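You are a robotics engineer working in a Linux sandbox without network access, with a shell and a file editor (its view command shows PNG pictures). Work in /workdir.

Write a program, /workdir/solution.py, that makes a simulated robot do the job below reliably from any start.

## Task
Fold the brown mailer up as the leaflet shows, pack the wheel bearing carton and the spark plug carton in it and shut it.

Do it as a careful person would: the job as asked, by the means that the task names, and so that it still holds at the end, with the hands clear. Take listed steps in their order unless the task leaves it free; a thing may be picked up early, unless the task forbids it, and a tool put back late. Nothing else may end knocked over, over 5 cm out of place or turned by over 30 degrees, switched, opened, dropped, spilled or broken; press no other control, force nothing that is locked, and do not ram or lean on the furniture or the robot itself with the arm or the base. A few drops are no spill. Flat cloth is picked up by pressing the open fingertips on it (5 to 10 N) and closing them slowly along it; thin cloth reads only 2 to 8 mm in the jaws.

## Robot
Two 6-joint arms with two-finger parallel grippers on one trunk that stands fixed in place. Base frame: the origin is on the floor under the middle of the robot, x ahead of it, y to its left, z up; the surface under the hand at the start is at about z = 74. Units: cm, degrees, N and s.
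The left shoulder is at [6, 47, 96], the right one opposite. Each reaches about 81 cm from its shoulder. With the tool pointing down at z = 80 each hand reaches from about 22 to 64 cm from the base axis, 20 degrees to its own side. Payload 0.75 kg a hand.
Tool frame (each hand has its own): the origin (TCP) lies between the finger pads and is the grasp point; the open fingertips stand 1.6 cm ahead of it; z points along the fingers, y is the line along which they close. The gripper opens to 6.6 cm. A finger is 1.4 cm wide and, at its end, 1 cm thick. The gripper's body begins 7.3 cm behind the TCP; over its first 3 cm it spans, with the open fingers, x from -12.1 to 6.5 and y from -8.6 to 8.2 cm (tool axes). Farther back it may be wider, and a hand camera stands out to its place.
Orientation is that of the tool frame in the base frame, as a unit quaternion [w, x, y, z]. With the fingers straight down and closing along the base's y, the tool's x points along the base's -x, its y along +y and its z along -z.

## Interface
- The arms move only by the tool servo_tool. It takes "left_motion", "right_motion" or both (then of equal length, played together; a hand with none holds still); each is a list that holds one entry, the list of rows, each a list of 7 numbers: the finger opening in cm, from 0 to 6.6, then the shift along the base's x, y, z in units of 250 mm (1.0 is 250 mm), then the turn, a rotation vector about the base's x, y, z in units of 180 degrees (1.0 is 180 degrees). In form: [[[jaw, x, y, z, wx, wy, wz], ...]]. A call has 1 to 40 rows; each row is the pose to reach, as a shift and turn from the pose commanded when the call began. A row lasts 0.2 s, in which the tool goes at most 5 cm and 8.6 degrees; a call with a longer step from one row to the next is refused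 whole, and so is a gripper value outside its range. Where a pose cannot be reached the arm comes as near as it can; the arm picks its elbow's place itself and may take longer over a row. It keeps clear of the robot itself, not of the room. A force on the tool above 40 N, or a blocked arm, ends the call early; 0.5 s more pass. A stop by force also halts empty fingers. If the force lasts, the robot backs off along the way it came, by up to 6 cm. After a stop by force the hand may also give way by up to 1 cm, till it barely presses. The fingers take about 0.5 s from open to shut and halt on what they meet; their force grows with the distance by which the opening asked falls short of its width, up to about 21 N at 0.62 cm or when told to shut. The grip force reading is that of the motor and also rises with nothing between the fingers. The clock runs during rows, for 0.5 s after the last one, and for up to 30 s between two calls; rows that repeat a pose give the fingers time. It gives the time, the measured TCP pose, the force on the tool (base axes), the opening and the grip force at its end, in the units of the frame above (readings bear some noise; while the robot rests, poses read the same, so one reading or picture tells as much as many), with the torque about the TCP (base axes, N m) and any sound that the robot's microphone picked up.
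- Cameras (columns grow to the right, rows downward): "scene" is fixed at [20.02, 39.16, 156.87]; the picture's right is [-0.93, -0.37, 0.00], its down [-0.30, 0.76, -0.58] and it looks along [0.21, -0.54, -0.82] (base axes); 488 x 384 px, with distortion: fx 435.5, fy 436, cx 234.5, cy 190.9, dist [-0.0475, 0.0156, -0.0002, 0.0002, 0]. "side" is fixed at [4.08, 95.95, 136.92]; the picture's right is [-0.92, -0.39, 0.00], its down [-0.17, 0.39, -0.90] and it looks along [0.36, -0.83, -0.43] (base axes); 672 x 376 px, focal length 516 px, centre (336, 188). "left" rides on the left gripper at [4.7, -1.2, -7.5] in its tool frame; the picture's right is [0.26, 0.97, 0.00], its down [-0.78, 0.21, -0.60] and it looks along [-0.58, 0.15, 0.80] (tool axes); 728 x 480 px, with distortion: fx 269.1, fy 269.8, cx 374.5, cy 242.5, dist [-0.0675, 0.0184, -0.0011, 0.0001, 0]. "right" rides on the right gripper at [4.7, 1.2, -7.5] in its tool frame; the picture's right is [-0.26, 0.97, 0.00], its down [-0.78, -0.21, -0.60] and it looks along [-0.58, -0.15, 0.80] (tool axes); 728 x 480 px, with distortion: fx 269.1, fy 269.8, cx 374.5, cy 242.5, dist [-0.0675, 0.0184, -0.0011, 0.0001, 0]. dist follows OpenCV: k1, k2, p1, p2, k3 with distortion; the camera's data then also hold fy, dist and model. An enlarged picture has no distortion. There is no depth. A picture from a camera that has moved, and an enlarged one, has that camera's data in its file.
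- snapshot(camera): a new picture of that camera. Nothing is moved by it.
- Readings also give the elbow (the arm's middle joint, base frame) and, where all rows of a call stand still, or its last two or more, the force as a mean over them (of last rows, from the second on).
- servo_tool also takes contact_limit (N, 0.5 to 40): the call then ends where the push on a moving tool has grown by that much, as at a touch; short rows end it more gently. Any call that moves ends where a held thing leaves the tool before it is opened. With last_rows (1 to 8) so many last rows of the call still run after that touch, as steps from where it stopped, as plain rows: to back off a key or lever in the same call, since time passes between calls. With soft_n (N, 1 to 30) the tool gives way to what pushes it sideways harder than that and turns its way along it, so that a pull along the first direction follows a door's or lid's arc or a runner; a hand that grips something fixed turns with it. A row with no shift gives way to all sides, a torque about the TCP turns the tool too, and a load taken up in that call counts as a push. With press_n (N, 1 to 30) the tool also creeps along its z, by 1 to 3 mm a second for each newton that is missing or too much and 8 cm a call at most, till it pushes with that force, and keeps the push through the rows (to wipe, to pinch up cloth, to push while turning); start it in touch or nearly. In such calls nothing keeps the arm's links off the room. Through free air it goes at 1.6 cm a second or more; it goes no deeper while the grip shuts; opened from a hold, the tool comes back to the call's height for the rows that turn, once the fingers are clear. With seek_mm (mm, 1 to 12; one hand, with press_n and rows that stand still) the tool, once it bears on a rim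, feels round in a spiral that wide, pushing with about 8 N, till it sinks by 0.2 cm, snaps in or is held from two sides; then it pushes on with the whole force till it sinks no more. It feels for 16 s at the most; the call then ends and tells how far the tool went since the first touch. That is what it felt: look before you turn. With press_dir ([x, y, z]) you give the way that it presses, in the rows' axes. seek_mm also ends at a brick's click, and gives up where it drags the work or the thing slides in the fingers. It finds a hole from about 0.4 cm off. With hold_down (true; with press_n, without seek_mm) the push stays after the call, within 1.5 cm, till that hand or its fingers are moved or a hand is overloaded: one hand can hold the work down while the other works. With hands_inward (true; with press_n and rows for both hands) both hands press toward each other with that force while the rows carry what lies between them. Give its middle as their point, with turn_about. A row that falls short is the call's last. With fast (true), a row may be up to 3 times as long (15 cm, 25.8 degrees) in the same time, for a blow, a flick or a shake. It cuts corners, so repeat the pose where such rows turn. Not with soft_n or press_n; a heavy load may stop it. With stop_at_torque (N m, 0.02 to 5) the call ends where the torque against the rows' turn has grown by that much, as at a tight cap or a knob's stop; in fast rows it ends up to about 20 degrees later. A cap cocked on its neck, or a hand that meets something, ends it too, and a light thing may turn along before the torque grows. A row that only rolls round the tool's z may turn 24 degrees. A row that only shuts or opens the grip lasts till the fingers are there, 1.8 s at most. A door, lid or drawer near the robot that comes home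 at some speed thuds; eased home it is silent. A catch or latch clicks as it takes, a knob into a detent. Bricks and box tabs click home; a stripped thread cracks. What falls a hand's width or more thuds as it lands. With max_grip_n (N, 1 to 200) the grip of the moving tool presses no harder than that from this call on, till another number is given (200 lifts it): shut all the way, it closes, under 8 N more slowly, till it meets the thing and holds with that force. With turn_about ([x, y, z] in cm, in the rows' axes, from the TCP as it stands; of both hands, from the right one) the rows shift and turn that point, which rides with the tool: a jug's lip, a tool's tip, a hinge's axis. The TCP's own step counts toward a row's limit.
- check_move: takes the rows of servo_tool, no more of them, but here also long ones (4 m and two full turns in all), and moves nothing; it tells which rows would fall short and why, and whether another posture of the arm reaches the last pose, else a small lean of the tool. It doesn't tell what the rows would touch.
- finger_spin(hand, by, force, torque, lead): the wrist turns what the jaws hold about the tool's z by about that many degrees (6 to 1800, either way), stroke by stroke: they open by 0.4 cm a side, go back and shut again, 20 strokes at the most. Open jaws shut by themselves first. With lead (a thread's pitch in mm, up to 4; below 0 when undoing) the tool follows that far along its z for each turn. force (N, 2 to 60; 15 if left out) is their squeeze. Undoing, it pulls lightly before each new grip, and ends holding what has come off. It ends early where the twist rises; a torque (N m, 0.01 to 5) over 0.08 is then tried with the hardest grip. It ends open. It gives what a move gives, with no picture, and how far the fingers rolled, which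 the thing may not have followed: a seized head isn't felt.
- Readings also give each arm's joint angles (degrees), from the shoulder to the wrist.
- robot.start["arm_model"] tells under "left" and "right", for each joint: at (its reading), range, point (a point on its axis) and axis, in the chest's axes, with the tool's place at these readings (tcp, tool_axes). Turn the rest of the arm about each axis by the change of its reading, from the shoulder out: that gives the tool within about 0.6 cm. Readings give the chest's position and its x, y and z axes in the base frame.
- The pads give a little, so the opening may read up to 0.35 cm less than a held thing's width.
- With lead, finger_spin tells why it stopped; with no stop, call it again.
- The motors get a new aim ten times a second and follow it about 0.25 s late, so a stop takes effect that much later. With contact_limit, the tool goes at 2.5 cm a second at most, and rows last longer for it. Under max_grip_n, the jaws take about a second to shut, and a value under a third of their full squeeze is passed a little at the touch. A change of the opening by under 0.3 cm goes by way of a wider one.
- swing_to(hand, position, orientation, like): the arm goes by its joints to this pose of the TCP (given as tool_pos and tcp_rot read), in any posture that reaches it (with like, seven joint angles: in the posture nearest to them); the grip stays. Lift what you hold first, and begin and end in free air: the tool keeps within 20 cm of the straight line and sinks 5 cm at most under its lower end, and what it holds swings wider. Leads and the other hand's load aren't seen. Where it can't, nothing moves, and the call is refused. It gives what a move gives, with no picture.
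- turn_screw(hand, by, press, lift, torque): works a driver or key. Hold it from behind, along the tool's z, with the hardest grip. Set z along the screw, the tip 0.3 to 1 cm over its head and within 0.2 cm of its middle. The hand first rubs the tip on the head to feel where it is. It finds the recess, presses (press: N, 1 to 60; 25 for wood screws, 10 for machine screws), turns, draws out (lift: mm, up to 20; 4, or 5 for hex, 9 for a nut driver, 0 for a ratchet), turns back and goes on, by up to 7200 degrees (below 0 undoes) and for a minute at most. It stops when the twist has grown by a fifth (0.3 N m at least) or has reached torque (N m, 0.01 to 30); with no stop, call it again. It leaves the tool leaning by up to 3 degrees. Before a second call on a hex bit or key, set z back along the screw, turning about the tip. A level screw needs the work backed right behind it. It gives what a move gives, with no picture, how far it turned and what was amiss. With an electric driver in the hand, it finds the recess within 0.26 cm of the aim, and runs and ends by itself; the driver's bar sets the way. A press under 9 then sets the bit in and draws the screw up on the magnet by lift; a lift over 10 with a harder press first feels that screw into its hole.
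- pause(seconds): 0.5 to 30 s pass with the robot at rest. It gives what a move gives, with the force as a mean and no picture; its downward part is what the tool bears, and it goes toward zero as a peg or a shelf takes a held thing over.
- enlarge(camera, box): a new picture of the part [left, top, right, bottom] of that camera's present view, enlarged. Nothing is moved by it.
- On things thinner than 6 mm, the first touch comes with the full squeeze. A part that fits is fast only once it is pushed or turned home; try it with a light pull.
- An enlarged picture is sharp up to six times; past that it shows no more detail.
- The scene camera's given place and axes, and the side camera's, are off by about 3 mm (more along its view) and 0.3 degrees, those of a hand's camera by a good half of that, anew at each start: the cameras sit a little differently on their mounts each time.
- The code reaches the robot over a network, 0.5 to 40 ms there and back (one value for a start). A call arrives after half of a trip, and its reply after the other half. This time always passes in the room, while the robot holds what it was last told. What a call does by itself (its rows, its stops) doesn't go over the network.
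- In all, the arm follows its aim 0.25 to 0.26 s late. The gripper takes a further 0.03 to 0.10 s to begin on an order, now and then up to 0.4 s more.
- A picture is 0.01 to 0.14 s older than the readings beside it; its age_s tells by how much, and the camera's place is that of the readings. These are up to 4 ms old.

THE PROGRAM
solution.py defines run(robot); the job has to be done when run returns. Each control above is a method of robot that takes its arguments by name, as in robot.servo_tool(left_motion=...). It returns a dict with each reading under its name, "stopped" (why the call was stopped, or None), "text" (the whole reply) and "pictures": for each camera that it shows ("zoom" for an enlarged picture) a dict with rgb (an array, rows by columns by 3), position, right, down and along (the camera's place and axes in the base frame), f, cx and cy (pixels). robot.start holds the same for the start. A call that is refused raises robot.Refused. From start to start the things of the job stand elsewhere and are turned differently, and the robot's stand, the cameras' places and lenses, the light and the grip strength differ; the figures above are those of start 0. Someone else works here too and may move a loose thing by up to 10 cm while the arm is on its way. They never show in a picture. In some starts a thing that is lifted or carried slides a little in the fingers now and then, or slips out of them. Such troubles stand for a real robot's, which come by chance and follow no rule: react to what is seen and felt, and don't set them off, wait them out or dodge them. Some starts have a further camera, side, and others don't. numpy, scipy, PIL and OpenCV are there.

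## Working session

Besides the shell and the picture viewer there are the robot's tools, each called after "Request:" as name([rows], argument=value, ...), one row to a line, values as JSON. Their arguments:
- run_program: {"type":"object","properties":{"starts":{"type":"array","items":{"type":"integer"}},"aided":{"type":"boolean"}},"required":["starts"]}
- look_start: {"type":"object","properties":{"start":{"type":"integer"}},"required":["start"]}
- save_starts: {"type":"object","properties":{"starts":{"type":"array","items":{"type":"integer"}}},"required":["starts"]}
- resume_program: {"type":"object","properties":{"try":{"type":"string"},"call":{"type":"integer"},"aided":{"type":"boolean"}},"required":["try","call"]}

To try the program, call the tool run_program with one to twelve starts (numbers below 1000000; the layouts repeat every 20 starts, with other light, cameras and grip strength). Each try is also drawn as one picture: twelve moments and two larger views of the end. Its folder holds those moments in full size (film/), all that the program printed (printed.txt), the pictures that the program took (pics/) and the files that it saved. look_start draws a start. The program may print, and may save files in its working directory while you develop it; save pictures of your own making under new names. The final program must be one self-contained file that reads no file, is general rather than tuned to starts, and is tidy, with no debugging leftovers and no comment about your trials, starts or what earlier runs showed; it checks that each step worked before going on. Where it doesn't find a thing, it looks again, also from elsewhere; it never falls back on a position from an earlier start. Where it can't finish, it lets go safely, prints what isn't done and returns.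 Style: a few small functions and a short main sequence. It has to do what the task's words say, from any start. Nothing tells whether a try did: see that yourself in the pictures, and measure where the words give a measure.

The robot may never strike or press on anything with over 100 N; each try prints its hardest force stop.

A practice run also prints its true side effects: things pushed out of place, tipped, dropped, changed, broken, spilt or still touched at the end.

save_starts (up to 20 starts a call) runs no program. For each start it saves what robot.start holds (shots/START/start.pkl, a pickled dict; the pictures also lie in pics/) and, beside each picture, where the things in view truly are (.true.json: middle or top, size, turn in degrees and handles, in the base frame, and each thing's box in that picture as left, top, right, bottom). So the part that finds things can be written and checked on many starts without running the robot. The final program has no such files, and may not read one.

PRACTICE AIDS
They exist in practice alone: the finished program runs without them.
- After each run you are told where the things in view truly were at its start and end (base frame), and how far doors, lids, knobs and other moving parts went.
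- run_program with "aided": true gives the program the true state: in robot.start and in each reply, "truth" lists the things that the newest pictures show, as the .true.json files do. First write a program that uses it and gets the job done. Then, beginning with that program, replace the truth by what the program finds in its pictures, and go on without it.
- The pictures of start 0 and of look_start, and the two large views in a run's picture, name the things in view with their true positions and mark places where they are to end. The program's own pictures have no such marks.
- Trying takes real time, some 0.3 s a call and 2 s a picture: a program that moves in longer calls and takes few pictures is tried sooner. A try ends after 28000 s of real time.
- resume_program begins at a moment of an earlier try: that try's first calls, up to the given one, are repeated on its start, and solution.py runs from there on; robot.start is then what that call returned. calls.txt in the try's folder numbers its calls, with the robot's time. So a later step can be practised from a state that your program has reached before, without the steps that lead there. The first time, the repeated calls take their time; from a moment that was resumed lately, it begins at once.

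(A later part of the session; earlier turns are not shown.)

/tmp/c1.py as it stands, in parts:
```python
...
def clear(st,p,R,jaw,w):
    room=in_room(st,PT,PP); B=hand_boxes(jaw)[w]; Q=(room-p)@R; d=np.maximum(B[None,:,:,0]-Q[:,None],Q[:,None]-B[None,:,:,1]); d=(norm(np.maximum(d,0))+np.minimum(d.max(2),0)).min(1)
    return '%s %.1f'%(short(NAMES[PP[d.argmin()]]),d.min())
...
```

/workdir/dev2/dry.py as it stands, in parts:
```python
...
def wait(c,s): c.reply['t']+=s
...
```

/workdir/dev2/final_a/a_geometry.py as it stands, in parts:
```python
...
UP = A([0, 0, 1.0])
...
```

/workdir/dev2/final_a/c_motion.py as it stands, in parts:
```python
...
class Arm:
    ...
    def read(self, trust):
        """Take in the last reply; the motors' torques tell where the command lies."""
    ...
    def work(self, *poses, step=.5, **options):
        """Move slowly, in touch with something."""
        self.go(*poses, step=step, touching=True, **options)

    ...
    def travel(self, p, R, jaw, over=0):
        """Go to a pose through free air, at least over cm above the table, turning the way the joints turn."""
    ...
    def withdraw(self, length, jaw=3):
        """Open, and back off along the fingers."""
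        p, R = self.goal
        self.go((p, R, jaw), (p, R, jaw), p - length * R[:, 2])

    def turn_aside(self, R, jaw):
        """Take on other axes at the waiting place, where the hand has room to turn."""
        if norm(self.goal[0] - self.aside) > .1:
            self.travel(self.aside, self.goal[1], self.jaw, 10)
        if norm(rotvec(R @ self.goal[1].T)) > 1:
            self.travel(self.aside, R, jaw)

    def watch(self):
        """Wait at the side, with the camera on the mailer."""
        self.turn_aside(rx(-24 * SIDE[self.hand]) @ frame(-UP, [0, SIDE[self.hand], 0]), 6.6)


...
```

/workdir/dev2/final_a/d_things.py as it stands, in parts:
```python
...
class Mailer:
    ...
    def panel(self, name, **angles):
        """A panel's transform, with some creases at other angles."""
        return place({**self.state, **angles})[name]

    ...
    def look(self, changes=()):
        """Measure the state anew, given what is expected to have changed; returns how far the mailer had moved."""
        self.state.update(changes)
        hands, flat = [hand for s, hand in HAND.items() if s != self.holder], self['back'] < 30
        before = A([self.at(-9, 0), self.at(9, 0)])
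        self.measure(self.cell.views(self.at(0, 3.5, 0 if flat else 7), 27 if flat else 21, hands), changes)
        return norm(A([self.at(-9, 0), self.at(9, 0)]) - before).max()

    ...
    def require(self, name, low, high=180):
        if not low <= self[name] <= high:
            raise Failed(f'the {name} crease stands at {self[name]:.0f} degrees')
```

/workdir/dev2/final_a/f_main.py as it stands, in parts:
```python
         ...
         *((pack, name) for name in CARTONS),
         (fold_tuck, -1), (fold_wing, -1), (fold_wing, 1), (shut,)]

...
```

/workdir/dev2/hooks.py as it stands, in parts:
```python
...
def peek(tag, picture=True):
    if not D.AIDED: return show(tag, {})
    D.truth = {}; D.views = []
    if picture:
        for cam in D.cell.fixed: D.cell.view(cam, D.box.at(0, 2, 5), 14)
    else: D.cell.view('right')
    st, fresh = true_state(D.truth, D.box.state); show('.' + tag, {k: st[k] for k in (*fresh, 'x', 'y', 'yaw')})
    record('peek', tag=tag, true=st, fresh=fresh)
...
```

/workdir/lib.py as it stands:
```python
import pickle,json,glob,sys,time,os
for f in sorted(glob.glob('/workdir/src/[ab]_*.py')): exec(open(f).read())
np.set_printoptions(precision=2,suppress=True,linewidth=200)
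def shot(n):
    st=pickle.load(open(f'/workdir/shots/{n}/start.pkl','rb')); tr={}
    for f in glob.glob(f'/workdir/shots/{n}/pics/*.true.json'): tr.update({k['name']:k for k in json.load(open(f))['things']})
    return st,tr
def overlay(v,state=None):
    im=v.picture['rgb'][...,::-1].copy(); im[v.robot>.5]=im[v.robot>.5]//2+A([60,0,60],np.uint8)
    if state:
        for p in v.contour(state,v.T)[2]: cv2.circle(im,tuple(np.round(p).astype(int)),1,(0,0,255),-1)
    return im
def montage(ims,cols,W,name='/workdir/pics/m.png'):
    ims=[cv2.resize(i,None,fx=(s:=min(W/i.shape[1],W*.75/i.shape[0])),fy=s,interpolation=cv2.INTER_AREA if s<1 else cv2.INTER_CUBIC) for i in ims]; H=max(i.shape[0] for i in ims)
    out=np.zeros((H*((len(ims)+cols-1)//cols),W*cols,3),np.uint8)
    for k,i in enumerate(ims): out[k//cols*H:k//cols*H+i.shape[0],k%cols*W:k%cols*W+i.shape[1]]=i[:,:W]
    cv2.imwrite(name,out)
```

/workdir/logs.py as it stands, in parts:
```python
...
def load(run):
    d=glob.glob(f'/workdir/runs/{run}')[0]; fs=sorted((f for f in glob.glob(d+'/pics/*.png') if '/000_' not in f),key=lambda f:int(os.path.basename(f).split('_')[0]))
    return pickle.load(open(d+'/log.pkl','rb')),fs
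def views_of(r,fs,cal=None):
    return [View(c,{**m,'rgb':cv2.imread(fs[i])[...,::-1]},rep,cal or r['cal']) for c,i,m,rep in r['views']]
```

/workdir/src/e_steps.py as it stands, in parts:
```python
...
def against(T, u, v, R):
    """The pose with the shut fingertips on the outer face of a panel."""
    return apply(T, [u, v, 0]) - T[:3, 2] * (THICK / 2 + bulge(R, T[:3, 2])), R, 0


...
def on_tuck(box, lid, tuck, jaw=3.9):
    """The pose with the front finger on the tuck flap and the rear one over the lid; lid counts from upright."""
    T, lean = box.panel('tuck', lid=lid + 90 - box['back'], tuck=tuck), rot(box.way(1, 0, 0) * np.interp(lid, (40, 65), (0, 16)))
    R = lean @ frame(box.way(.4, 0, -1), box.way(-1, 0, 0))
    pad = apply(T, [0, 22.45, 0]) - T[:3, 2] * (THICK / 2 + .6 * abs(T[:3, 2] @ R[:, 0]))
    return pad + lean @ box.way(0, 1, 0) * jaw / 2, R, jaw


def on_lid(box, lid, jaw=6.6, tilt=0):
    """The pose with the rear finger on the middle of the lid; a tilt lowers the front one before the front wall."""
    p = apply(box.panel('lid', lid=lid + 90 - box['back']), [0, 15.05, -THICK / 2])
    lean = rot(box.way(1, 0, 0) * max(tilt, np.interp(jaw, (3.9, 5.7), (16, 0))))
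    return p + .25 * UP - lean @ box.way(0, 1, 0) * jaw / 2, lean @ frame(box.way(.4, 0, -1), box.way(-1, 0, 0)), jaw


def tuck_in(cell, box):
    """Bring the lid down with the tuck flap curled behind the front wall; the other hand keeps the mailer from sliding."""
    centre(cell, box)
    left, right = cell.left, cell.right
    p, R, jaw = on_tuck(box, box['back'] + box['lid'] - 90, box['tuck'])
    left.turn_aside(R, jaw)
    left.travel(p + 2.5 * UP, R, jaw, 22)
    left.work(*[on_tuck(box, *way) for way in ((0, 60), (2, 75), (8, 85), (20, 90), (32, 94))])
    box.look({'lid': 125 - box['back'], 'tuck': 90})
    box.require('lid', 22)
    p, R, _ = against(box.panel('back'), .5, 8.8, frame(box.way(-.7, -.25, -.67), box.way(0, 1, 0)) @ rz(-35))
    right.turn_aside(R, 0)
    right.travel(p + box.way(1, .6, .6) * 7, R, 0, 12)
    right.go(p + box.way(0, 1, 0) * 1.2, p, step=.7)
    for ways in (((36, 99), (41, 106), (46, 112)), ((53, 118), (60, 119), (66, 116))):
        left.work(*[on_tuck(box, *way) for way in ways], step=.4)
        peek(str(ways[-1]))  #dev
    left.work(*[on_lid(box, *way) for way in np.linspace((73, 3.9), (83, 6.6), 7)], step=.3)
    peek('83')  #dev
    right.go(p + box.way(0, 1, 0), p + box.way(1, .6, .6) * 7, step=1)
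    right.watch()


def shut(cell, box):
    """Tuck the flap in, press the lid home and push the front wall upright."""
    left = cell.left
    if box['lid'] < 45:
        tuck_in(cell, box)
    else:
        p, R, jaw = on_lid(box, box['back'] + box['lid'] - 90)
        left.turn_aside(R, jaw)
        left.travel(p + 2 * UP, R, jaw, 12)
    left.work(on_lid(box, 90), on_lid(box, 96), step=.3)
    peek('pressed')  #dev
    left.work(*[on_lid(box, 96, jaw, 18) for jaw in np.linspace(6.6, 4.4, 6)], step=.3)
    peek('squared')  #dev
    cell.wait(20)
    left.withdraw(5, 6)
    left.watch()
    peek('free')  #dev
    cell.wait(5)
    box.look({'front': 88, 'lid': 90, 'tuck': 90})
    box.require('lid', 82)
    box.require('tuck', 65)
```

Request:
run_program(starts=[84,61,83], aided=true)

```text
start 84: the program ran to its end; ended at 1290 s after 804 calls; force stops 0; side effects: none; picture: runs/062_start84/film.png
truly, at the start (base frame, cm): brown mailer middle [40.0, 5.6, 74.1], turned 175.0 degrees; wheel bearing carton middle [29.5, -22.6, 74.8], turned -13.0 degrees; brown mailer inside top [39.9, 5.2, 74.2], turned 175.0 degrees; spark plug carton middle [45.3, -25.4, 75.0], turned -125.0 degrees; brown mailer right outer wall middle [28.5, 6.7, 74.1], turned to -0.0 degrees (shut 90.0, open 0.0); brown mailer right front ear middle [30.4, 13.9, 74.1], turned to -0.0 degrees (shut 90.0, open 0.0); brown mailer front wall middle [40.7, 13.1, 74.1], turned to 0.0 degrees (shut 90.0, open 0.0); brown mailer right wall top middle [25.3, 7.0, 74.1], turned to -0.0 degrees (shut 90.0, open 0.0); brown mailer right back ear middle [29.0, -0.8, 74.1], turned to 0.0 degrees (shut 90.0, open 0.0); brown mailer back wall middle [39.3, -1.9, 74.1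], turned to -0.0 degrees (shut 90.0, open 0.0); brown mailer right inner wall middle [22.2, 7.3, 74.1], turned to -0.0 degrees (shut 90.0, open 0.0); brown mailer tuck flap middle [37.9, -16.4, 74.1], turned to -0.0 degrees (shut 90.0, open 0.0); brown mailer left front ear middle [50.9, 12.0, 74.1], turned to -0.0 degrees (shut 90.0, open 0.0); brown mailer left outer wall middle [51.5, 4.6, 74.1], turned to -0.0 degrees (shut 90.0, open 0.0); brown mailer right lid wing middle [28.7, -8.4, 74.1], turned to 0.0 degrees (shut 90.0, open 0.0); brown mailer lid middle [38.6, -9.3, 74.1], turned to -0.0 degrees (shut 90.0, open 0.0)
truly, at the end (base frame, cm): brown mailer middle [38.5, 1.0, 74.1], turned -91.0 degrees; wheel bearing carton middle [37.5, -3.3, 75.0], turned 88.0 degrees; brown mailer inside top [38.9, 1.0, 74.2], turned -91.0 degrees; spark plug carton middle [40.1, 3.5, 75.2], turned -87.0 degrees; brown mailer left wall top middle [38.6, 9.4, 80.0], turned to 92.5 degrees (shut 90.0, open 0.0); brown mailer right wall top middle [38.4, -7.4, 80.0], turned to 90.1 degrees (shut 90.0, open 0.0); brown mailer left outer wall middle [38.6, 9.6, 77.1], turned to 89.5 degrees (shut 90.0, open 0.0); brown mailer left lid wing middle [38.7, 8.7, 77.6], turned to 92.2 degrees (shut 90.0, open 0.0); brown mailer left front ear middle [36.0, 9.4, 76.9], turned to 89.4 degrees (shut 90.0, open 0.0); brown mailer left inner wall middle [38.6, 9.1, 77.1], turned to 86.8 degrees (shut 90.0, open 0.0); brown mailer left back ear middle [41.2, 9.3, 76.8], turned to 89.4 degrees (shut 90.0, open 0.0); brown mailer right outer wall middle [38.3, -7.6, 77.1], turned to 89.5 degrees (shut 90.0, open 0.0); brown mailer right front ear middle [35.7, -7.3, 76.9], turned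 to 89.4 degrees (shut 90.0, open 0.0); brown mailer right lid wing middle [38.4, -6.7, 77.6], turned to 91.2 degrees (shut 90.0, open 0.0); brown mailer right inner wall middle [38.4, -7.1, 77.1], turned to 89.2 degrees (shut 90.0, open 0.0); brown mailer right back ear middle [40.9, -7.4, 76.8], turned to 89.4 degrees (shut 90.0, open 0.0)
truly, parts that move: brown mailer right outer wall turns from 90 (shut) to 0 (open) degrees: -0 at the start, -1.7 to 90.4 on the way, 89.5 at the end; brown mailer right front ear turns from 90 (shut) to 0 (open) degrees: -0 at the start, -5.5 to 144.8 on the way, 89.4 at the end; brown mailer front wall turns from 90 (shut) to 0 (open) degrees: 0 at the start, -0.3 to 142.1 on the way, 89.2 at the end; brown mailer right wall top turns from 90 (shut) to 0 (open) degrees: -0 at the start, -0 to 93.7 on the way, 90.1 at the end; brown mailer right back ear turns from 90 (shut) to 0 (open) degrees: 0 at the start, -13 to 137.1 on the way, 89.4 at the end; brown mailer back wall turns from 90 (shut) to 0 (open) degrees: -0 at the start, -0.5 to 151.8 on the way, 91.2 at the end; brown mailer right inner wall turns from 90 (shut) to 0 (open) degrees: -0 at the start, -0 to 108.8 on the way, 89.2 at the end; brown mailer tuck flap turns from 90 (shut) to 0 (open) degrees: -0 at the start, -2.7 to 116.1 on the way, 88.1 at the end
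ont=89 x=38.1 
  .free t1284 [] x=38.5 
  look a97 t1290 [] lid=86 
The mailer is packed and shut.

start 61: the program ran to its end; ended at 1274 s after 712 calls; force stops 0; side effects: none; picture: runs/062_start61/film.png
truly, at the start (base frame, cm): brown mailer middle [41.5, 6.9, 74.1], turned -152.0 degrees; wheel bearing carton middle [60.6, -27.1, 74.8], turned 25.0 degrees; brown mailer inside top [41.7, 6.5, 74.2], turned -152.0 degrees; spark plug carton middle [40.6, -32.6, 75.0], turned 15.0 degrees; brown mailer right lid wing middle [39.7, -11.1, 74.1], turned to 0.0 degrees (shut 90.0, open 0.0); brown mailer tuck flap middle [51.7, -12.7, 74.1], turned to -0.0 degrees (shut 90.0, open 0.0); brown mailer right front ear middle [28.9, 8.6, 74.1], turned to -0.0 degrees (shut 90.0, open 0.0); brown mailer right outer wall middle [31.3, 1.5, 74.1], turned to -0.0 degrees (shut 90.0, open 0.0); brown mailer right wall top middle [28.4, 0.0, 74.1], turned to -0.0 degrees (shut 90.0, open 0.0); brown mailer right inner wall middle [25.7, -1.4, 74.1], turned to -0.0 degrees (shut 90.0, open 0.0); brown mailer lid middle [48.4, -6.4, 74.1], turned to -0.0 degrees (shut 90.0, open 0.0); brown mailer front wall middle [38.0, 13.5, 74.1], turned to 0.0 degrees (shut 90.0, open 0.0); brown mailer right back ear middle [35.8, -4.5, 74.1], turned to 0.0 degrees (shut 90.0, open 0.0); brown mailer back wall middle [45.0, 0.2, 74.1], turned to -0.0 degrees (shut 90.0, open 0.0); brown mailer left front ear middle [47.2, 18.2, 74.1], turned to -0.0 degrees (shut 90.0, open 0.0); brown mailer left lid wing middle [57.2, -1.9, 74.1], turned to 0.0 degrees (shut 90.0, open 0.0)
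truly, at the end (base frame, cm): brown mailer middle [38.4, 1.0, 74.1], turned -89.0 degrees; wheel bearing carton middle [38.1, -3.6, 75.0], turned 89.0 degrees; brown mailer inside top [38.8, 1.0, 74.2], turned -89.0 degrees; spark plug carton middle [40.5, 3.1, 75.2], turned 94.0 degrees; brown mailer left wall top middle [38.2, 9.4, 80.0], turned to 85.6 degrees (shut 90.0, open 0.0); brown mailer right wall top middle [38.6, -7.3, 80.0], turned to 93.2 degrees (shut 90.0, open 0.0); brown mailer left outer wall middle [38.2, 9.6, 77.1], turned to 89.5 degrees (shut 90.0, open 0.0); brown mailer left front ear middle [35.4, 9.3, 77.0], turned to 89.4 degrees (shut 90.0, open 0.0); brown mailer left lid wing middle [38.3, 8.7, 77.6], turned to 92.7 degrees (shut 90.0, open 0.0); brown mailer left inner wall middle [38.2, 9.1, 77.2], turned to 93.7 degrees (shut 90.0, open 0.0); brown mailer left back ear middle [40.8, 9.5, 76.8], turned to 89.4 degrees (shut 90.0, open 0.0); brown mailer right front ear middle [35.8, -7.4, 77.0], turned to 89.4 degrees (shut 90.0, open 0.0); brown mailer right outer wall middle [38.6, -7.6, 77.1], turned to 89.5 degrees (shut 90.0, open 0.0); brown mailer right lid wing middle [38.7, -6.6, 77.6], turned to 92.0 degrees (shut 90.0, open 0.0); brown mailer right inner wall middle [38.6, -7.1, 77.1], turned to 86.1 degrees (shut 90.0, open 0.0); brown mailer right back ear middle [41.2, -7.3, 76.8], turned to 89.4 degrees (shut 90.0, open 0.0)
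truly, parts that move: brown mailer right lid wing turns from 90 (shut) to 0 (open) degrees: 0 at the start, -13 to 155.3 on the way, 92 at the end; brown mailer tuck flap turns from 90 (shut) to 0 (open) degrees: -0 at the start, -1.4 to 109.8 on the way, 87.9 at the end; brown mailer right front ear turns from 90 (shut) to 0 (open) degrees: -0 at the start, -4.9 to 138.8 on the way, 89.4 at the end; brown mailer right outer wall turns from 90 (shut) to 0 (open) degrees: -0 at the start, -0.5 to 89.8 on the way, 89.5 at the end; brown mailer right wall top turns from 90 (shut) to 0 (open) degrees: -0 at the start, -0 to 101.7 on the way, 93.2 at the end; brown mailer right inner wall turns from 90 (shut) to 0 (open) degrees: -0 at the start, -0 to 107.9 on the way, 86.1 at the end; brown mailer lid turns from 90 (shut) to 0 (open) degrees: -0 at the start, -1.9 to 91.6 on the way, 91.6 at the end; brown mailer front wall turns from 90 (shut) to 0 (open) degrees: 0 at the start, -0.3 to 141.5 on the way, 86.4 at the end
  look a97 t1274 [] front=88 Lwin=105 Rinn=90 x=38.5 y=0.8 !Lwin=93
The mailer is packed and shut.

start 83: the program ran to its end; ended at 1469 s after 822 calls; force stops 0; side effects: none; picture: runs/062_start83/film.png
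truly, at the start (base frame, cm): brown mailer middle [34.2, -1.5, 74.1], turned -103.0 degrees; wheel bearing carton middle [55.1, -18.9, 74.8], turned 70.0 degrees; brown mailer inside top [34.6, -1.6, 74.2], turned -103.0 degrees; spark plug carton middle [28.1, -27.3, 75.0], turned -139.0 degrees; brown mailer front wall middle [26.9, 0.1, 74.1], turned to 0.0 degrees (shut 90.0, open 0.0); brown mailer left front ear middle [29.3, 10.2, 74.1], turned to -0.0 degrees (shut 90.0, open 0.0); brown mailer left outer wall middle [36.7, 9.7, 74.1], turned to -0.0 degrees (shut 90.0, open 0.0); brown mailer left wall top middle [37.4, 12.8, 74.1], turned to -0.0 degrees (shut 90.0, open 0.0); brown mailer left inner wall middle [38.1, 15.9, 74.1], turned to -0.0 degrees (shut 90.0, open 0.0); brown mailer left back ear middle [43.7, 6.9, 74.1], turned to 0.0 degrees (shut 90.0, open 0.0); brown mailer back wall middle [41.6, -3.2, 74.1], turned to -0.0 degrees (shut 90.0, open 0.0); brown mailer right front ear middle [24.8, -10.0, 74.1], turned to -0.0 degrees (shut 90.0, open 0.0); brown mailer right inner wall middle [30.3, -18.9, 74.1], turned to -0.0 degrees (shut 90.0, open 0.0); brown mailer right lid wing middle [46.7, -14.5, 74.1], turned to 0.0 degrees (shut 90.0, open 0.0); brown mailer right back ear middle [39.1, -13.2, 74.1], turned to 0.0 degrees (shut 90.0, open 0.0); brown mailer right wall top middle [31.0, -15.9, 74.1], turned to -0.0 degrees (shut 90.0, open 0.0)
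truly, at the end (base frame, cm): brown mailer middle [48.6, -0.3, 74.1], turned -108.0 degrees; spark plug carton middle [51.1, 1.3, 75.2], turned -105.0 degrees; brown mailer right lid wing middle [45.8, -7.4, 80.8], turned to 92.0 degrees (shut 90.0, open 0.0); brown mailer right wall top middle [46.0, -8.2, 80.0], turned to 86.0 degrees (shut 90.0, open 0.0); brown mailer tuck flap middle [43.4, 1.4, 84.5], turned to 46.5 degrees (shut 90.0, open 0.0); brown mailer right outer wall middle [45.9, -8.4, 77.1], turned to 89.6 degrees (shut 90.0, open 0.0); brown mailer left lid wing middle [50.6, 7.1, 80.8], turned to 92.5 degrees (shut 90.0, open 0.0); brown mailer left wall top middle [51.3, 7.7, 80.0], turned to 88.5 degrees (shut 90.0, open 0.0); folded work t-shirt middle [45.2, 40.5, 76.9], turned -89.0 degrees; brown mailer left outer wall middle [51.3, 7.9, 77.1], turned to 89.6 degrees (shut 90.0, open 0.0); brown mailer left inner wall middle [51.2, 7.4, 77.1], turned to 90.8 degrees (shut 90.0, open 0.0); brown mailer lid middle [49.4, -0.5, 82.5], turned to 54.3 degrees (shut 90.0, open 0.0); brown mailer front wall middle [44.3, 1.1, 77.0], turned to 91.3 degrees (shut 90.0, open 0.0); folded work t-shirt middle [44.7, 40.7, 74.9], turned -91.0 degrees; brown mailer back wall middle [52.9, -1.7, 77.1], turned to 91.3 degrees (shut 90.0, open 0.0)
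truly, parts that move: brown mailer front wall turns from 90 (shut) to 0 (open) degrees: 0 at the start, 0 to 141.2 on the way, 91.3 at the end; brown mailer left front ear turns from 90 (shut) to 0 (open) degrees: -0 at the start, -3.7 to 142.7 on the way, 89.4 at the end; brown mailer left outer wall turns from 90 (shut) to 0 (open) degrees: -0 at the start, -1 to 90.4 on the way, 89.6 at the end; brown mailer left wall top turns from 90 (shut) to 0 (open) degrees: -0 at the start, -0.2 to 103.4 on the way, 88.5 at the end; brown mailer left inner wall turns from 90 (shut) to 0 (open) degrees: -0 at the start, -0 to 107.9 on the way, 90.8 at the end; brown mailer left back ear turns from 90 (shut) to 0 (open) degrees: 0 at the start, -27.2 to 135.5 on the way, 89.4 at the end; brown mailer back wall turns from 90 (shut) to 0 (open) degrees: -0 at the start, -0.7 to 151.7 on the way, 91.3 at the end; brown mailer right front ear turns from 90 (shut) to 0 (open) degrees: -0 at the start, -4.2 to 141.7 on the way, 89.4 at the end
d crease stands at 55 degrees
  look a96 t1469 [] Rout=104 Rbe=86 !Lwin=92 !Rout=90
Not done: shut
```

```bash
cd /workdir; for s in 83 61 84; do echo "== $s"; grep -v '^ *$' runs/062_start$s/printed.txt | sed -n '/===== 16/,$p' | cut -c1-200 | head -48; done; echo; grep -v '^ *$' runs/062_start84/printed.txt | sed -n '/===== 3/,/===== 5/p' | cut -c1-160
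```

```text
== 83
===== 16 fold_tuck[-1] call 563 t947
  look a90 t957 [r0.2/6N/j3.0]  
  look a90 t970 [r0.7/16N/j0.2] x=37.6 y=-4.1 
  look a93 t1004 [r0.7/13N/j0.2] tuck=47 
===== 17 fold_wing[-1] call 594 t1004
  .squeezed t1018 [l0.7/13N/j2.4 r0.7/13N/j0.2] Lwin=156 yaw=-89 
  look a94 t1042 [r0.7/12N/j0.2] front=80 Lwin=90 
===== 18 fold_wing[1] call 607 t1042
  look a95 t1055 [] tuck=132 Lwin=103 !Lwin=93 !tuck=44
  look a90 t1069 [l0.5/6N/j3.0]  !Lwin=93 !tuck=44
  look a93 t1083 [l0.6/15N/j0.2] y=1.0 !Lwin=93
  .squeezed t1096 [l0.6/13N/j0.2 r0.3/14N/j2.4] lid=4 Rwin=155 back=87 tuck=44 x=38.1 
  look a92 t1120 [l0.6/12N/j0.2] tuck=132 Rwin=93 !Lwin=93
===== 19 shut[] call 644 t1120
  look a92 t1132 []  !Lwin=93 !tuck=43
  look a91 t1142 [l2.3/12N/j3.8] lid=30 tuck=62 x=39.1 y=0.6 !Lwin=93
  .(46, 112) t1165 [l1.0/13N/j3.9 r0.2/20N/j0.0] Lwin=93 lid=58 tuck=84 x=40.0 y=-0.5 yaw=-92 
  .(66, 116) t1168 [l1.2/12N/j4.0 r0.2/18N/j0.0] lid=78 tuck=70 
  .83 t1170 [l0.5/19N/j6.6 r0.2/14N/j0.0] front=86 tuck=48 
  .pressed t1185 [l0.8/10N/j6.6] lid=86 back=91 tuck=36 
  .squared t1188 [l0.8/17N/j4.5] front=91 tuck=65 x=40.7 
  .free t1214 [] tuck=47 x=41.2 yaw=-96 
  look a94 t1220 [] front=98 lid=54 Lwin=103 y=-0.1 !Lwin=93
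shut: the lid crease stands at 54 degrees
  look a95 t1222 [] Lbe=85 Rbe=84 !Lwin=93
===== 19 shut[] call 697 t1222
  .pressed t1234 [l0.6/11N/j6.6] Lwin=93 lid=88 front=91 
  .squared t1236 [l0.7/18N/j4.4] tuck=59 x=42.5 y=-0.7 
  .free t1263 [] lid=54 tuck=46 x=42.8 y=-0.1 yaw=-98 
  look a96 t1269 [] Lwin=102 !Lwin=93
shut: the lid crease stands at 55 degrees
  look a93 t1272 [] Lfe=85 Rbe=95 !Lwin=93
===== 19 shut[] call 722 t1272
  .pressed t1283 [l0.6/10N/j6.6] Lwin=93 lid=87 
  .squared t1285 [l0.7/17N/j4.4] tuck=59 x=43.9 y=-0.5 
  .free t1312 [] lid=54 tuck=46 x=44.4 y=-0.0 yaw=-102 
  look a97 t1318 [] Lwin=102 !Lwin=93
shut: the lid crease stands at 54 degrees
  look a95 t1320 [] Rfe=84 !Lwin=93
===== 19 shut[] call 747 t1320
  .pressed t1332 [l0.6/8N/j6.5] Lwin=93 lid=87 
  .squared t1335 [l0.7/20N/j4.5] tuck=58 x=45.7 y=-0.5 
  .free t1361 [] lid=54 tuck=47 y=0.0 yaw=-104 
  look a95 t1367 [] Lwin=102 !Lwin=93
shut: the lid crease stands at 54 degrees
  look a96 t1370 []  !Lwin=93
===== 19 shut[] call 772 t1370
  .pressed t1380 [l0.6/9N/j6.6] Lwin=93 lid=87 
== 61
===== 16 fold_tuck[-1] call 590 t1001
  look a93 t1011 [r0.4/8N/j3.0] y=0.6 
  look a91 t1020 [r0.8/15N/j0.1] y=-4.0 
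  look a95 t1052 [r0.8/11N/j0.1] front=83 tuck=47 x=38.0 
===== 17 fold_wing[-1] call 618 t1052
  .squeezed t1065 [l0.1/15N/j2.4 r0.8/11N/j0.1] Lwin=155 Rinn=86 y=-3.6 
  look a93 t1090 [r0.8/11N/j0.1] Lwin=92 Rinn=90 y=-3.9 
===== 18 fold_wing[1] call 631 t1090
  look a91 t1102 []  
  look a92 t1117 [l0.3/6N/j3.0]  
  look a83 t1128 [l0.8/13N/j0.1] x=37.7 y=0.9 
  .squeezed t1145 [l0.8/10N/j0.1 r0.2/15N/j2.4] Rwin=155 
  look a84 t1169 [l0.8/10N/j0.1] Rwin=90 
===== 19 shut[] call 665 t1169
  look a89 t1185 [] tuck=144 Lwin=105 !Lwin=93 !tuck=44
  look a96 t1201 [l0.9/18N/j3.9] back=91 lid=31 tuck=83 !Lwin=93
  .(46, 112) t1218 [l0.8/15N/j3.9 r0.2/22N/j0.0] Lwin=93 lid=46 Rinn=86 tuck=99 
  .(66, 116) t1221 [l0.9/13N/j4.0 r0.2/19N/j0.0] lid=63 tuck=110 
  .83 t1223 [l1.1/17N/j6.5 r0.2/16N/j0.0] tuck=101 x=37.3 y=1.2 
  .pressed t1238 [l0.5/7N/j6.5] lid=88 tuck=91 
  .squared t1241 [l0.3/16N/j4.4] x=38.2 
  .free t1268 []  
  look a97 t1274 [] front=88 Lwin=105 Rinn=90 x=38.5 y=0.8 !Lwin=93
The mailer is packed and shut.
== 84
===== 16 fold_tuck[-1] call 680 t1025
  look a93 t1036 [r0.2/5N/j3.0]  
  look a94 t1043 [r0.7/16N/j0.1] front=82 x=37.6 y=-4.1 
  look a90 t1074 [r0.7/10N/j0.1] tuck=46 
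===== 17 fold_wing[-1] call 709 t1074
  .squeezed t1091 [l0.8/13N/j2.4 r0.7/13N/j0.1] Lwin=157 
  look a92 t1116 [r0.7/10N/j0.1] Lwin=89 Rwin=50 !Rwin=62
===== 18 fold_wing[1] call 722 t1116
  look a92 t1132 []  !Rwin=64
  look a86 t1142 [l0.2/5N/j3.0]  !Rwin=64
  look a88 t1154 [l0.8/11N/j0.2] y=1.0 
  .squeezed t1170 [l0.8/11N/j0.2 r0.3/12N/j2.4] back=88 Rwin=155 
  look a92 t1195 [l0.8/10N/j0.2] Rwin=90 
===== 19 shut[] call 757 t1195
  look a94 t1207 []  
  look a95 t1217 [l0.5/17N/j3.9] lid=29 tuck=90 
  .(46, 112) t1235 [l0.4/16N/j3.9 r0.2/21N/j0.0] lid=44 tuck=109 
  .(66, 116) t1237 [l0.7/14N/j4.0 r0.2/18N/j0.0] lid=63 tuck=116 
  .83 t1240 [l0.8/17N/j6.6 r0.2/15N/j0.0] lid=69 tuck=100 
  .pressed t1255 [l0.3/7N/j6.6] lid=91 tuck=88 x=37.1 
  .squared t1257 [l0.2/15N/j4.5] front=89 x=38.1 
  .free t1284 [] x=38.5 
  look a97 t1290 [] lid=86 
The mailer is packed and shut.

===== 3 align[0.8] call 81 t115
  look a97 t115 [l0.0/1N/j6.6 r0.1/15N/j6.6] x=40.0 y=5.7 yaw=175 
  look a95 t120 [l0.2/15N/j0.0 r0.2/11N/j0.0]  
  look a95 t129 [l0.1/8N/j0.0 r0.2/7N/j0.0] x=40.5 y=4.6 yaw=193 
  # heights 0.01 0.04
  look a95 t132 [l0.3/16N/j0.0 r0.1/6N/j0.0]  
  look a95 t143 [l0.3/9N/j0.0 r0.2/7N/j0.0] x=41.6 y=3.3 yaw=211 
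  # heights 0.01 0.05
  look a95 t146 [l0.1/15N/j0.0 r0.1/5N/j0.0]  
  look a96 t156 [l0.3/7N/j0.0 r0.3/7N/j0.0] x=41.1 yaw=222 
  # heights 0.01 0.07
  look a96 t159 [l0.2/15N/j0.0 r0.1/14N/j0.0]  
  look a97 t169 [l0.3/9N/j0.0 r0.1/7N/j0.0] x=36.4 y=2.1 yaw=240 
  # heights 0.03 0.05
  look a95 t171 [l0.2/14N/j0.0 r0.2/5N/j0.0]  
  look a95 t181 [l0.1/8N/j0.0 r0.2/7N/j0.0] y=1.4 yaw=261 
  # heights 0.01 0.05
  look a95 t183 [l0.2/12N/j0.0 r0.1/5N/j0.0]  
  look a96 t191 [l0.1/8N/j0.0 r0.3/7N/j0.0] x=35.9 y=0.7 yaw=266 
  # heights 0.03 0.1
  look a95 t194 [l0.1/5N/j0.0 r0.1/5N/j0.0]  
  look a96 t202 [l0.2/9N/j0.0 r0.2/8N/j0.0] x=35.5 y=0.1 yaw=268 
  # heights 0.02 0.07
===== 4 raise_front[] call 176 t202
  look a96 t202 [l0.2/9N/j0.0 r0.2/8N/j0.0]  
  look a95 t206 [l0.8/13N/j0.0 r0.2/7N/j0.0]  
  look a95 t211 [l1.3/21N/j0.0 r0.2/7N/j0.0] x=35.9 
  look a95 t225 [l1.3/12N/j0.0 r0.1/8N/j6.6] y=-0.3 
  look a95 t239 [l1.3/12N/j0.0 r0.2/7N/j6.6] x=36.2 
  look a95 t252 [l1.3/12N/j0.0 r0.2/7N/j6.6]  
  look a95 t266 [l1.3/11N/j0.0 r0.2/8N/j6.6]  
  look a94 t279 [l1.3/11N/j0.0 r0.3/8N/j6.6] y=-0.6 
  look a94 t293 [l1.3/11N/j0.0 r0.2/7N/j6.6]  
  look a94 t306 [l1.3/10N/j0.0 r0.2/7N/j6.6] x=36.5 
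  look a94 t320 [l1.3/10N/j0.0 r0.1/6N/j6.6] Rwin=38 y=-0.9 yaw=271 
  look a93 t324 [l0.3/6N/j0.0 r0.1/7N/j6.6]  
  look a93 t357 [l0.2/9N/j0.0] front=10 
  look a95 t361 [l0.6/9N/j0.0]  
  .pinched t382 [l1.2/11N/j0.0 r0.4/8N/j0.3] front=64 x=37.0 y=-1.3 
  .top t388 [l0.2/11N/j0.0 r0.8/18N/j0.2] Rfe=-4 front=141 x=36.7 yaw=266 
  look a98 t419 [] front=83 x=36.2 yaw=272 
===== 5 raise_back[] call 332 t419
```

```bash
cd /workdir; cat logs.py; cat > /tmp/v.py <<'E'
exec(open('/workdir/logs.py').read())
d=glob.glob('/workdir/runs/062_start83')[0]; log=pickle.load(open(d+'/log.pkl','rb'))
R=[r for r in log if r['step'].startswith('shut')][:3]
for r in R: print(r['kind'],r['t'],[(v[0],v[1]) for v in r['views']],{k:round(r['true'][k],1) for k in ('back','lid','tuck','x','y')})
E
python3 /tmp/v.py; ls runs/062_start83/pics | head -4
```

```text
exec(open('/workdir/lib.py').read())
def load(run):
    d=glob.glob(f'/workdir/runs/{run}')[0]; fs=sorted((f for f in glob.glob(d+'/pics/*.png') if '/000_' not in f),key=lambda f:int(os.path.basename(f).split('_')[0]))
    return pickle.load(open(d+'/log.pkl','rb')),fs
def views_of(r,fs,cal=None):
    return [View(c,{**m,'rgb':cv2.imread(fs[i])[...,::-1]},rep,cal or r['cal']) for c,i,m,rep in r['views']]
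look 1132.4 [('scene', 291), ('side', 292), ('left', 293), ('right', 294)] {'back': 87.4, 'lid': 0.9, 'tuck': 43.1, 'x': np.float64(38.1), 'y': np.float64(0.9)}
look 1142.0 [('scene', 295), ('side', 296), ('left', 297), ('right', 298)] {'back': 87.2, 'lid': 32.8, 'tuck': 65.2, 'x': np.float64(39.4), 'y': np.float64(0.3)}
peek 1165.1 [('scene', 299), ('side', 300)] {'back': 87.3, 'lid': 57.7, 'tuck': 83.5, 'x': np.float64(40.0), 'y': np.float64(-0.5)}
000_left.json
000_left.png
000_right.json
000_right.png
```

```bash
cd /workdir; cat > /tmp/v.py <<'E'
exec(open('/workdir/logs.py').read())
log,fs=load('062_start83')
R=[r for r in log if r['step'].startswith('shut')][:4]
ims=[]
for r in R:
    for v in views_of(r,fs):
        if len(ims)<12: ims.append(overlay(v,r.get('found')) if len(ims)<4 else v.picture['rgb'][...,::-1])
montage(ims,4,340)
E
python3 /tmp/v.py
cat > /tmp/t.py <<'E'
exec(open('/workdir/logs.py').read())
for d in sorted(glob.glob('/workdir/runs/05[48]*')+glob.glob('/workdir/runs/062*')):
    log=pickle.load(open(d+'/log.pkl','rb'))
    R=[r for r in log if r['step'].startswith('shut')][:6]
    print(d[-11:],' | '.join('%s l%.0f t%.0f%s'%(r.get('tag','look')[:4],r['true']['lid']+r['true']['back']-90,r['true']['tuck'],'(%.0f,%.0f)'%(r['found']['lid']+r['found']['back']-90,r['found']['tuck']) if 'found' in r else '') for r in R))
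E
python3 /tmp/t.py
```

```text
054_start41 look l-1 t45(-1,45) | look l30 t90(30,90) | (46, l45 t106 | (66, l63 t115 | 83 l71 t99 | pres l93 t88
054_start43 look l0 t44(0,45) | look l32 t89(32,90) | (46, l46 t106 | (66, l65 t116 | 83 l72 t97 | pres l93 t87
054_start44 look l1 t45(1,45) | look l31 t84(31,84) | (46, l46 t102 | (66, l64 t113 | 83 l69 t101 | pres l92 t89
054_start45 look l-0 t46(-1,46) | look l30 t93(31,92) | (46, l46 t108 | (66, l64 t118 | 83 l70 t100 | pres l93 t88
054_start47 look l1 t43(1,44) | look l32 t82(32,82) | (46, l48 t98 | (66, l66 t106 | 83 l70 t100 | pres l92 t89
054_start48 look l-1 t43(-1,44) | look l32 t88(32,87) | (46, l45 t108 | (66, l64 t116 | 83 l72 t100 | pres l93 t88
054_start49 look l0 t46(2,46) | look l29 t87(29,87) | (46, l44 t104 | (66, l61 t113 | 83 l68 t100 | pres l90 t90
054_start51 look l-3 t45(-3,45) | look l30 t91(30,91) | (46, l44 t108 | (66, l65 t118 | 83 l70 t100 | pres l93 t88
054_start52 look l-2 t45(-2,46) | look l30 t91(29,91) | (46, l47 t105 | (66, l64 t112 | 83 l70 t100 | pres l92 t88
054_start53 look l-1 t44(-1,45) | look l30 t88(30,88) | (46, l48 t100 | (66, l66 t113 | 83 l71 t99 | pres l92 t88
054_start55 look l-0 t43(-0,44) | look l32 t84(32,84) | (46, l45 t104 | (66, l64 t116 | 83 l68 t101 | pres l92 t88
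054_start56 look l0 t45(-0,45) | look l30 t89(30,89) | (46, l45 t105 | (66, l65 t115 | 83 l70 t100 | pres l93 t88
058_start60 look l-1 t43(-2,43) | look l31 t88(31,88) | (46, l47 t106 | (66, l65 t116 | 83 l73 t97 | pres l93 t86
058_start61 look l-0 t43(-0,144) | look l31 t86(31,85) | (46, l43 t101 | (66, l61 t112 | 83 l66 t100 | pres l89 t91
058_start62 look l-2 t47(-2,133) | look l28 t89(28,89) | (46, l42 t108 | (66, l62 t118 | 83 l68 t101 | pres l92 t88
058_start66 look l-0 t44(0,44) | look l32 t88(31,87) | (46, l46 t105 | (66, l65 t115 | 83 l70 t98 | pres l93 t87
058_start70 look l-2 t44(-0,43) | look l34 t86(33,87) | (46, l47 t106 | (66, l67 t115 | 83 l71 t99 | pres l93 t88
058_start71 look l-2 t44(-1,43) | look l33 t87(33,87) | (46, l50 t102 | (66, l67 t110 | 83 l74 t99 | pres l93 t88
058_start73 
058_start74 look l1 t46(1,45) | look l31 t90(30,90) | (46, l46 t107 | (66, l65 t115 | 83 l69 t100 | pres l93 t88
058_start75 look l-3 t44(-3,44) | look l28 t84(27,82) | (46, l45 t101 | (66, l63 t115 | 83 l69 t100 | pres l92 t89
058_start77 look l1 t45(1,45) | look l31 t89(31,89) | (46, l44 t108 | (66, l63 t117 | 83 l67 t100 | pres l92 t89
058_start78 look l-0 t44(1,46) | look l30 t91(30,91) | (46, l45 t107 | (66, l64 t120 | 83 l68 t101 | pres l93 t88
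058_start79 
062_start61 look l-1 t44(-0,144) | look l32 t83(32,83) | (46, l47 t99 | (66, l65 t110 | 83 l68 t101 | pres l90 t91
062_start83 look l-2 t43(-2,133) | look l30 t65(27,62) | (46, l55 t84 | (66, l75 t70 | 83 l78 t48 | pres l87 t36
062_start84 look l-1 t46(-1,45) | look l30 t90(30,90) | (46, l45 t109 | (66, l64 t116 | 83 l71 t100 | pres l93 t88
```

View /workdir/pics/m.png

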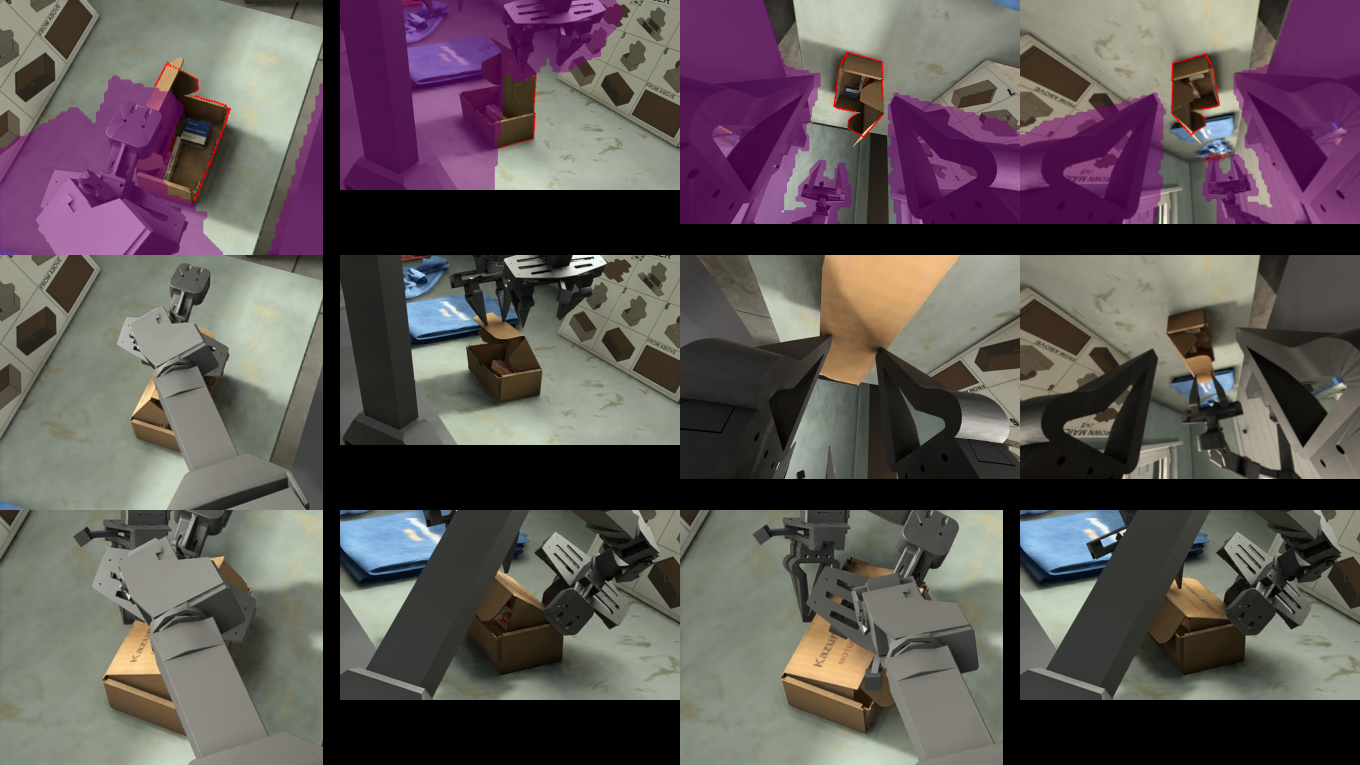

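```bash
cd /workdir; cat > /tmp/t.py <<'E'
exec(open('/workdir/logs.py').read())
from collections import defaultdict
bad=defaultdict(list)
for d in sorted(glob.glob('/workdir/runs/05[48]*')+glob.glob('/workdir/runs/062*')):
    if d.endswith(('058_start73','058_start79')): continue
    log=pickle.load(open(d+'/log.pkl','rb'))
    for r in log:
        if r['kind']=='look':
            for k in r['fresh']:
                e=r['found'][k]-r['true'][k]
                if abs(e)>(6 if k in('front','back','lid') else 15): bad[k].append((d[-2:],r['step'].replace('fold_','').replace("'",'')[:13],round(r['found'][k]),round(r['true'][k])))
for k,v in bad.items():
    seen={}
    for a in v: seen.setdefault((a[0],round(a[3]/15)),a)
    print(k,len(v),' '.join('%s:%s %d/%d'%a for a in seen.values())[:900])
E
python3 /tmp/t.py
```

```text
front 1 41:roll_side[-1] 97/86
left top 23 44:raise_back[] -15/0 56:raise_back[] -17/0 61:raise_back[] -17/0 75:raise_back[] -16/1 78:raise_back[] -15/1
right wing 9 48:pack[wheel be 33/61 49:pack[wheel be 29/62 53:pack[wheel be 36/61 56:pack[wheel be 38/61 62:pack[wheel be 36/63 66:raise_front[] 17/0 84:pack[wheel be 28/62
right back ear 1 60:raise_back[] 2/-14
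tuck 11 61:wing[1] 144/44 62:wing[1] 133/47 83:wing[1] 132/44
left outer 1 77:raise_side[1] 108/90
right top 1 83:raise_back[] -16/0
```

```bash
cd /workdir; python3 - <<'E'
p='src/e_steps.py'; s=open(p).read()
a=s[s.index("    left, right = cell.left, cell.right\n    p, R, jaw = on_tuck("):s.index("    p, R, _ = against(box.panel('back'), .5, 8.8")]
b='''    left, right, rest = cell.left, cell.right, box['back'] + box['lid'] - 90
    p, R, jaw = on_tuck(box, rest, 45)
    left.turn_aside(R, jaw)
    left.travel(p + 2.5 * UP, R, jaw, 22)
    left.work(*[on_tuck(box, max(lid, rest), tuck) for lid, tuck in ((0, 60), (2, 75), (8, 85), (20, 90), (32, 94))])
    box.look({'lid': 125 - box['back'], 'tuck': 90})
    box.require('lid', 22)
    box.require('tuck', 77)
'''
s=s.replace(a,b)
s=s[:s.index('def shut(cell, box):')]+'''def over_lid(cell, box, tilt=0):
    p, R, jaw = on_lid(box, box['back'] + box['lid'] - 90, tilt=tilt)
    cell.left.turn_aside(R, jaw)
    cell.left.travel(p + 2 * UP, R, jaw, 12)


def press_lid(cell, box, poses):
    """Press on the lid for a while, then see that it stays shut with the hands clear."""
    cell.left.work(*poses, step=.3)
    peek('pressed')  #dev
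    cell.wait(20)
    cell.left.withdraw(5, min(cell.left.jaw + .8, 6.6))
    cell.left.watch()
    peek('free')  #dev
    cell.wait(5)
    box.look({'front': box['front'], 'lid': 90, 'tuck': 90})
    box.require('lid', 82)
    box.require('tuck', 65)


def shut(cell, box):
    """Tuck the flap in and press the lid home."""
    (tuck_in if box['lid'] < 45 else over_lid)(cell, box)
    press_lid(cell, box, [on_lid(box, 90), on_lid(box, 96)])


def square_front(cell, box):
    """Push the front wall upright with one finger, while the other holds the mailer down."""
    over_lid(cell, box, 18)
    press_lid(cell, box, [on_lid(box, 100, jaw, 18) for jaw in np.linspace(6.6, 4.4, 6)])
    box.require('front', 84)
'''
open(p,'w').write(s)
p='src/f_main.py'; s=open(p).read(); s=s.replace("(fold_wing, 1), (shut,)]","(fold_wing, 1), (shut,), (square_front,)]"); open(p,'w').write(s)
E
cat > /tmp/t.py <<'E'
exec(open('/workdir/logs.py').read())
for d in sorted(glob.glob('/workdir/runs/05[48]*')+glob.glob('/workdir/runs/06[02]*')):
    log=pickle.load(open(d+'/log.pkl','rb'))
    R=[r for r in log if r['kind']=='look' and r['step'].startswith('raise_front') and r['changed']==['right wing']]
    print(d[-11:].replace('start',''),len(R),end='; ')
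E
python3 /tmp/t.py; ./mk.sh; timeout 250 python3 dev2/dry.py 3 2>&1 | tail -12
```

```text
054_41 9; 054_43 5; 054_44 2; 054_45 2; 054_47 2; 054_48 2; 054_49 2; 054_51 2; 054_52 2; 054_53 3; 054_55 7; 054_56 2; 058_60 9; 058_61 2; 058_62 2; 058_66 3; 058_70 3; 058_71 4; 058_73 2; 058_74 2; 058_75 2; 058_77 6; 058_78 2; 058_79 0; 060_62 4; 060_73 3; 060_75 2; 060_79 2; 062_61 2; 062_83 2; 062_84 8; square front: the front crease stands at 83 degrees
===== 20 square_front[] call 0 t1091
   !! withdraw:718<press_lid:1498 l f:front 0.2@1/5
square front: the front crease stands at 83 degrees
===== 20 square_front[] call 0 t1131
   !! withdraw:718<press_lid:1498 l f:front 0.2@1/5
square front: the front crease stands at 83 degrees
===== 20 square_front[] call 0 t1171
   !! withdraw:718<press_lid:1498 l f:front 0.2@1/5
square front: the front crease stands at 83 degrees
Not done: square front
looks 61 t 1210.400000000002
```

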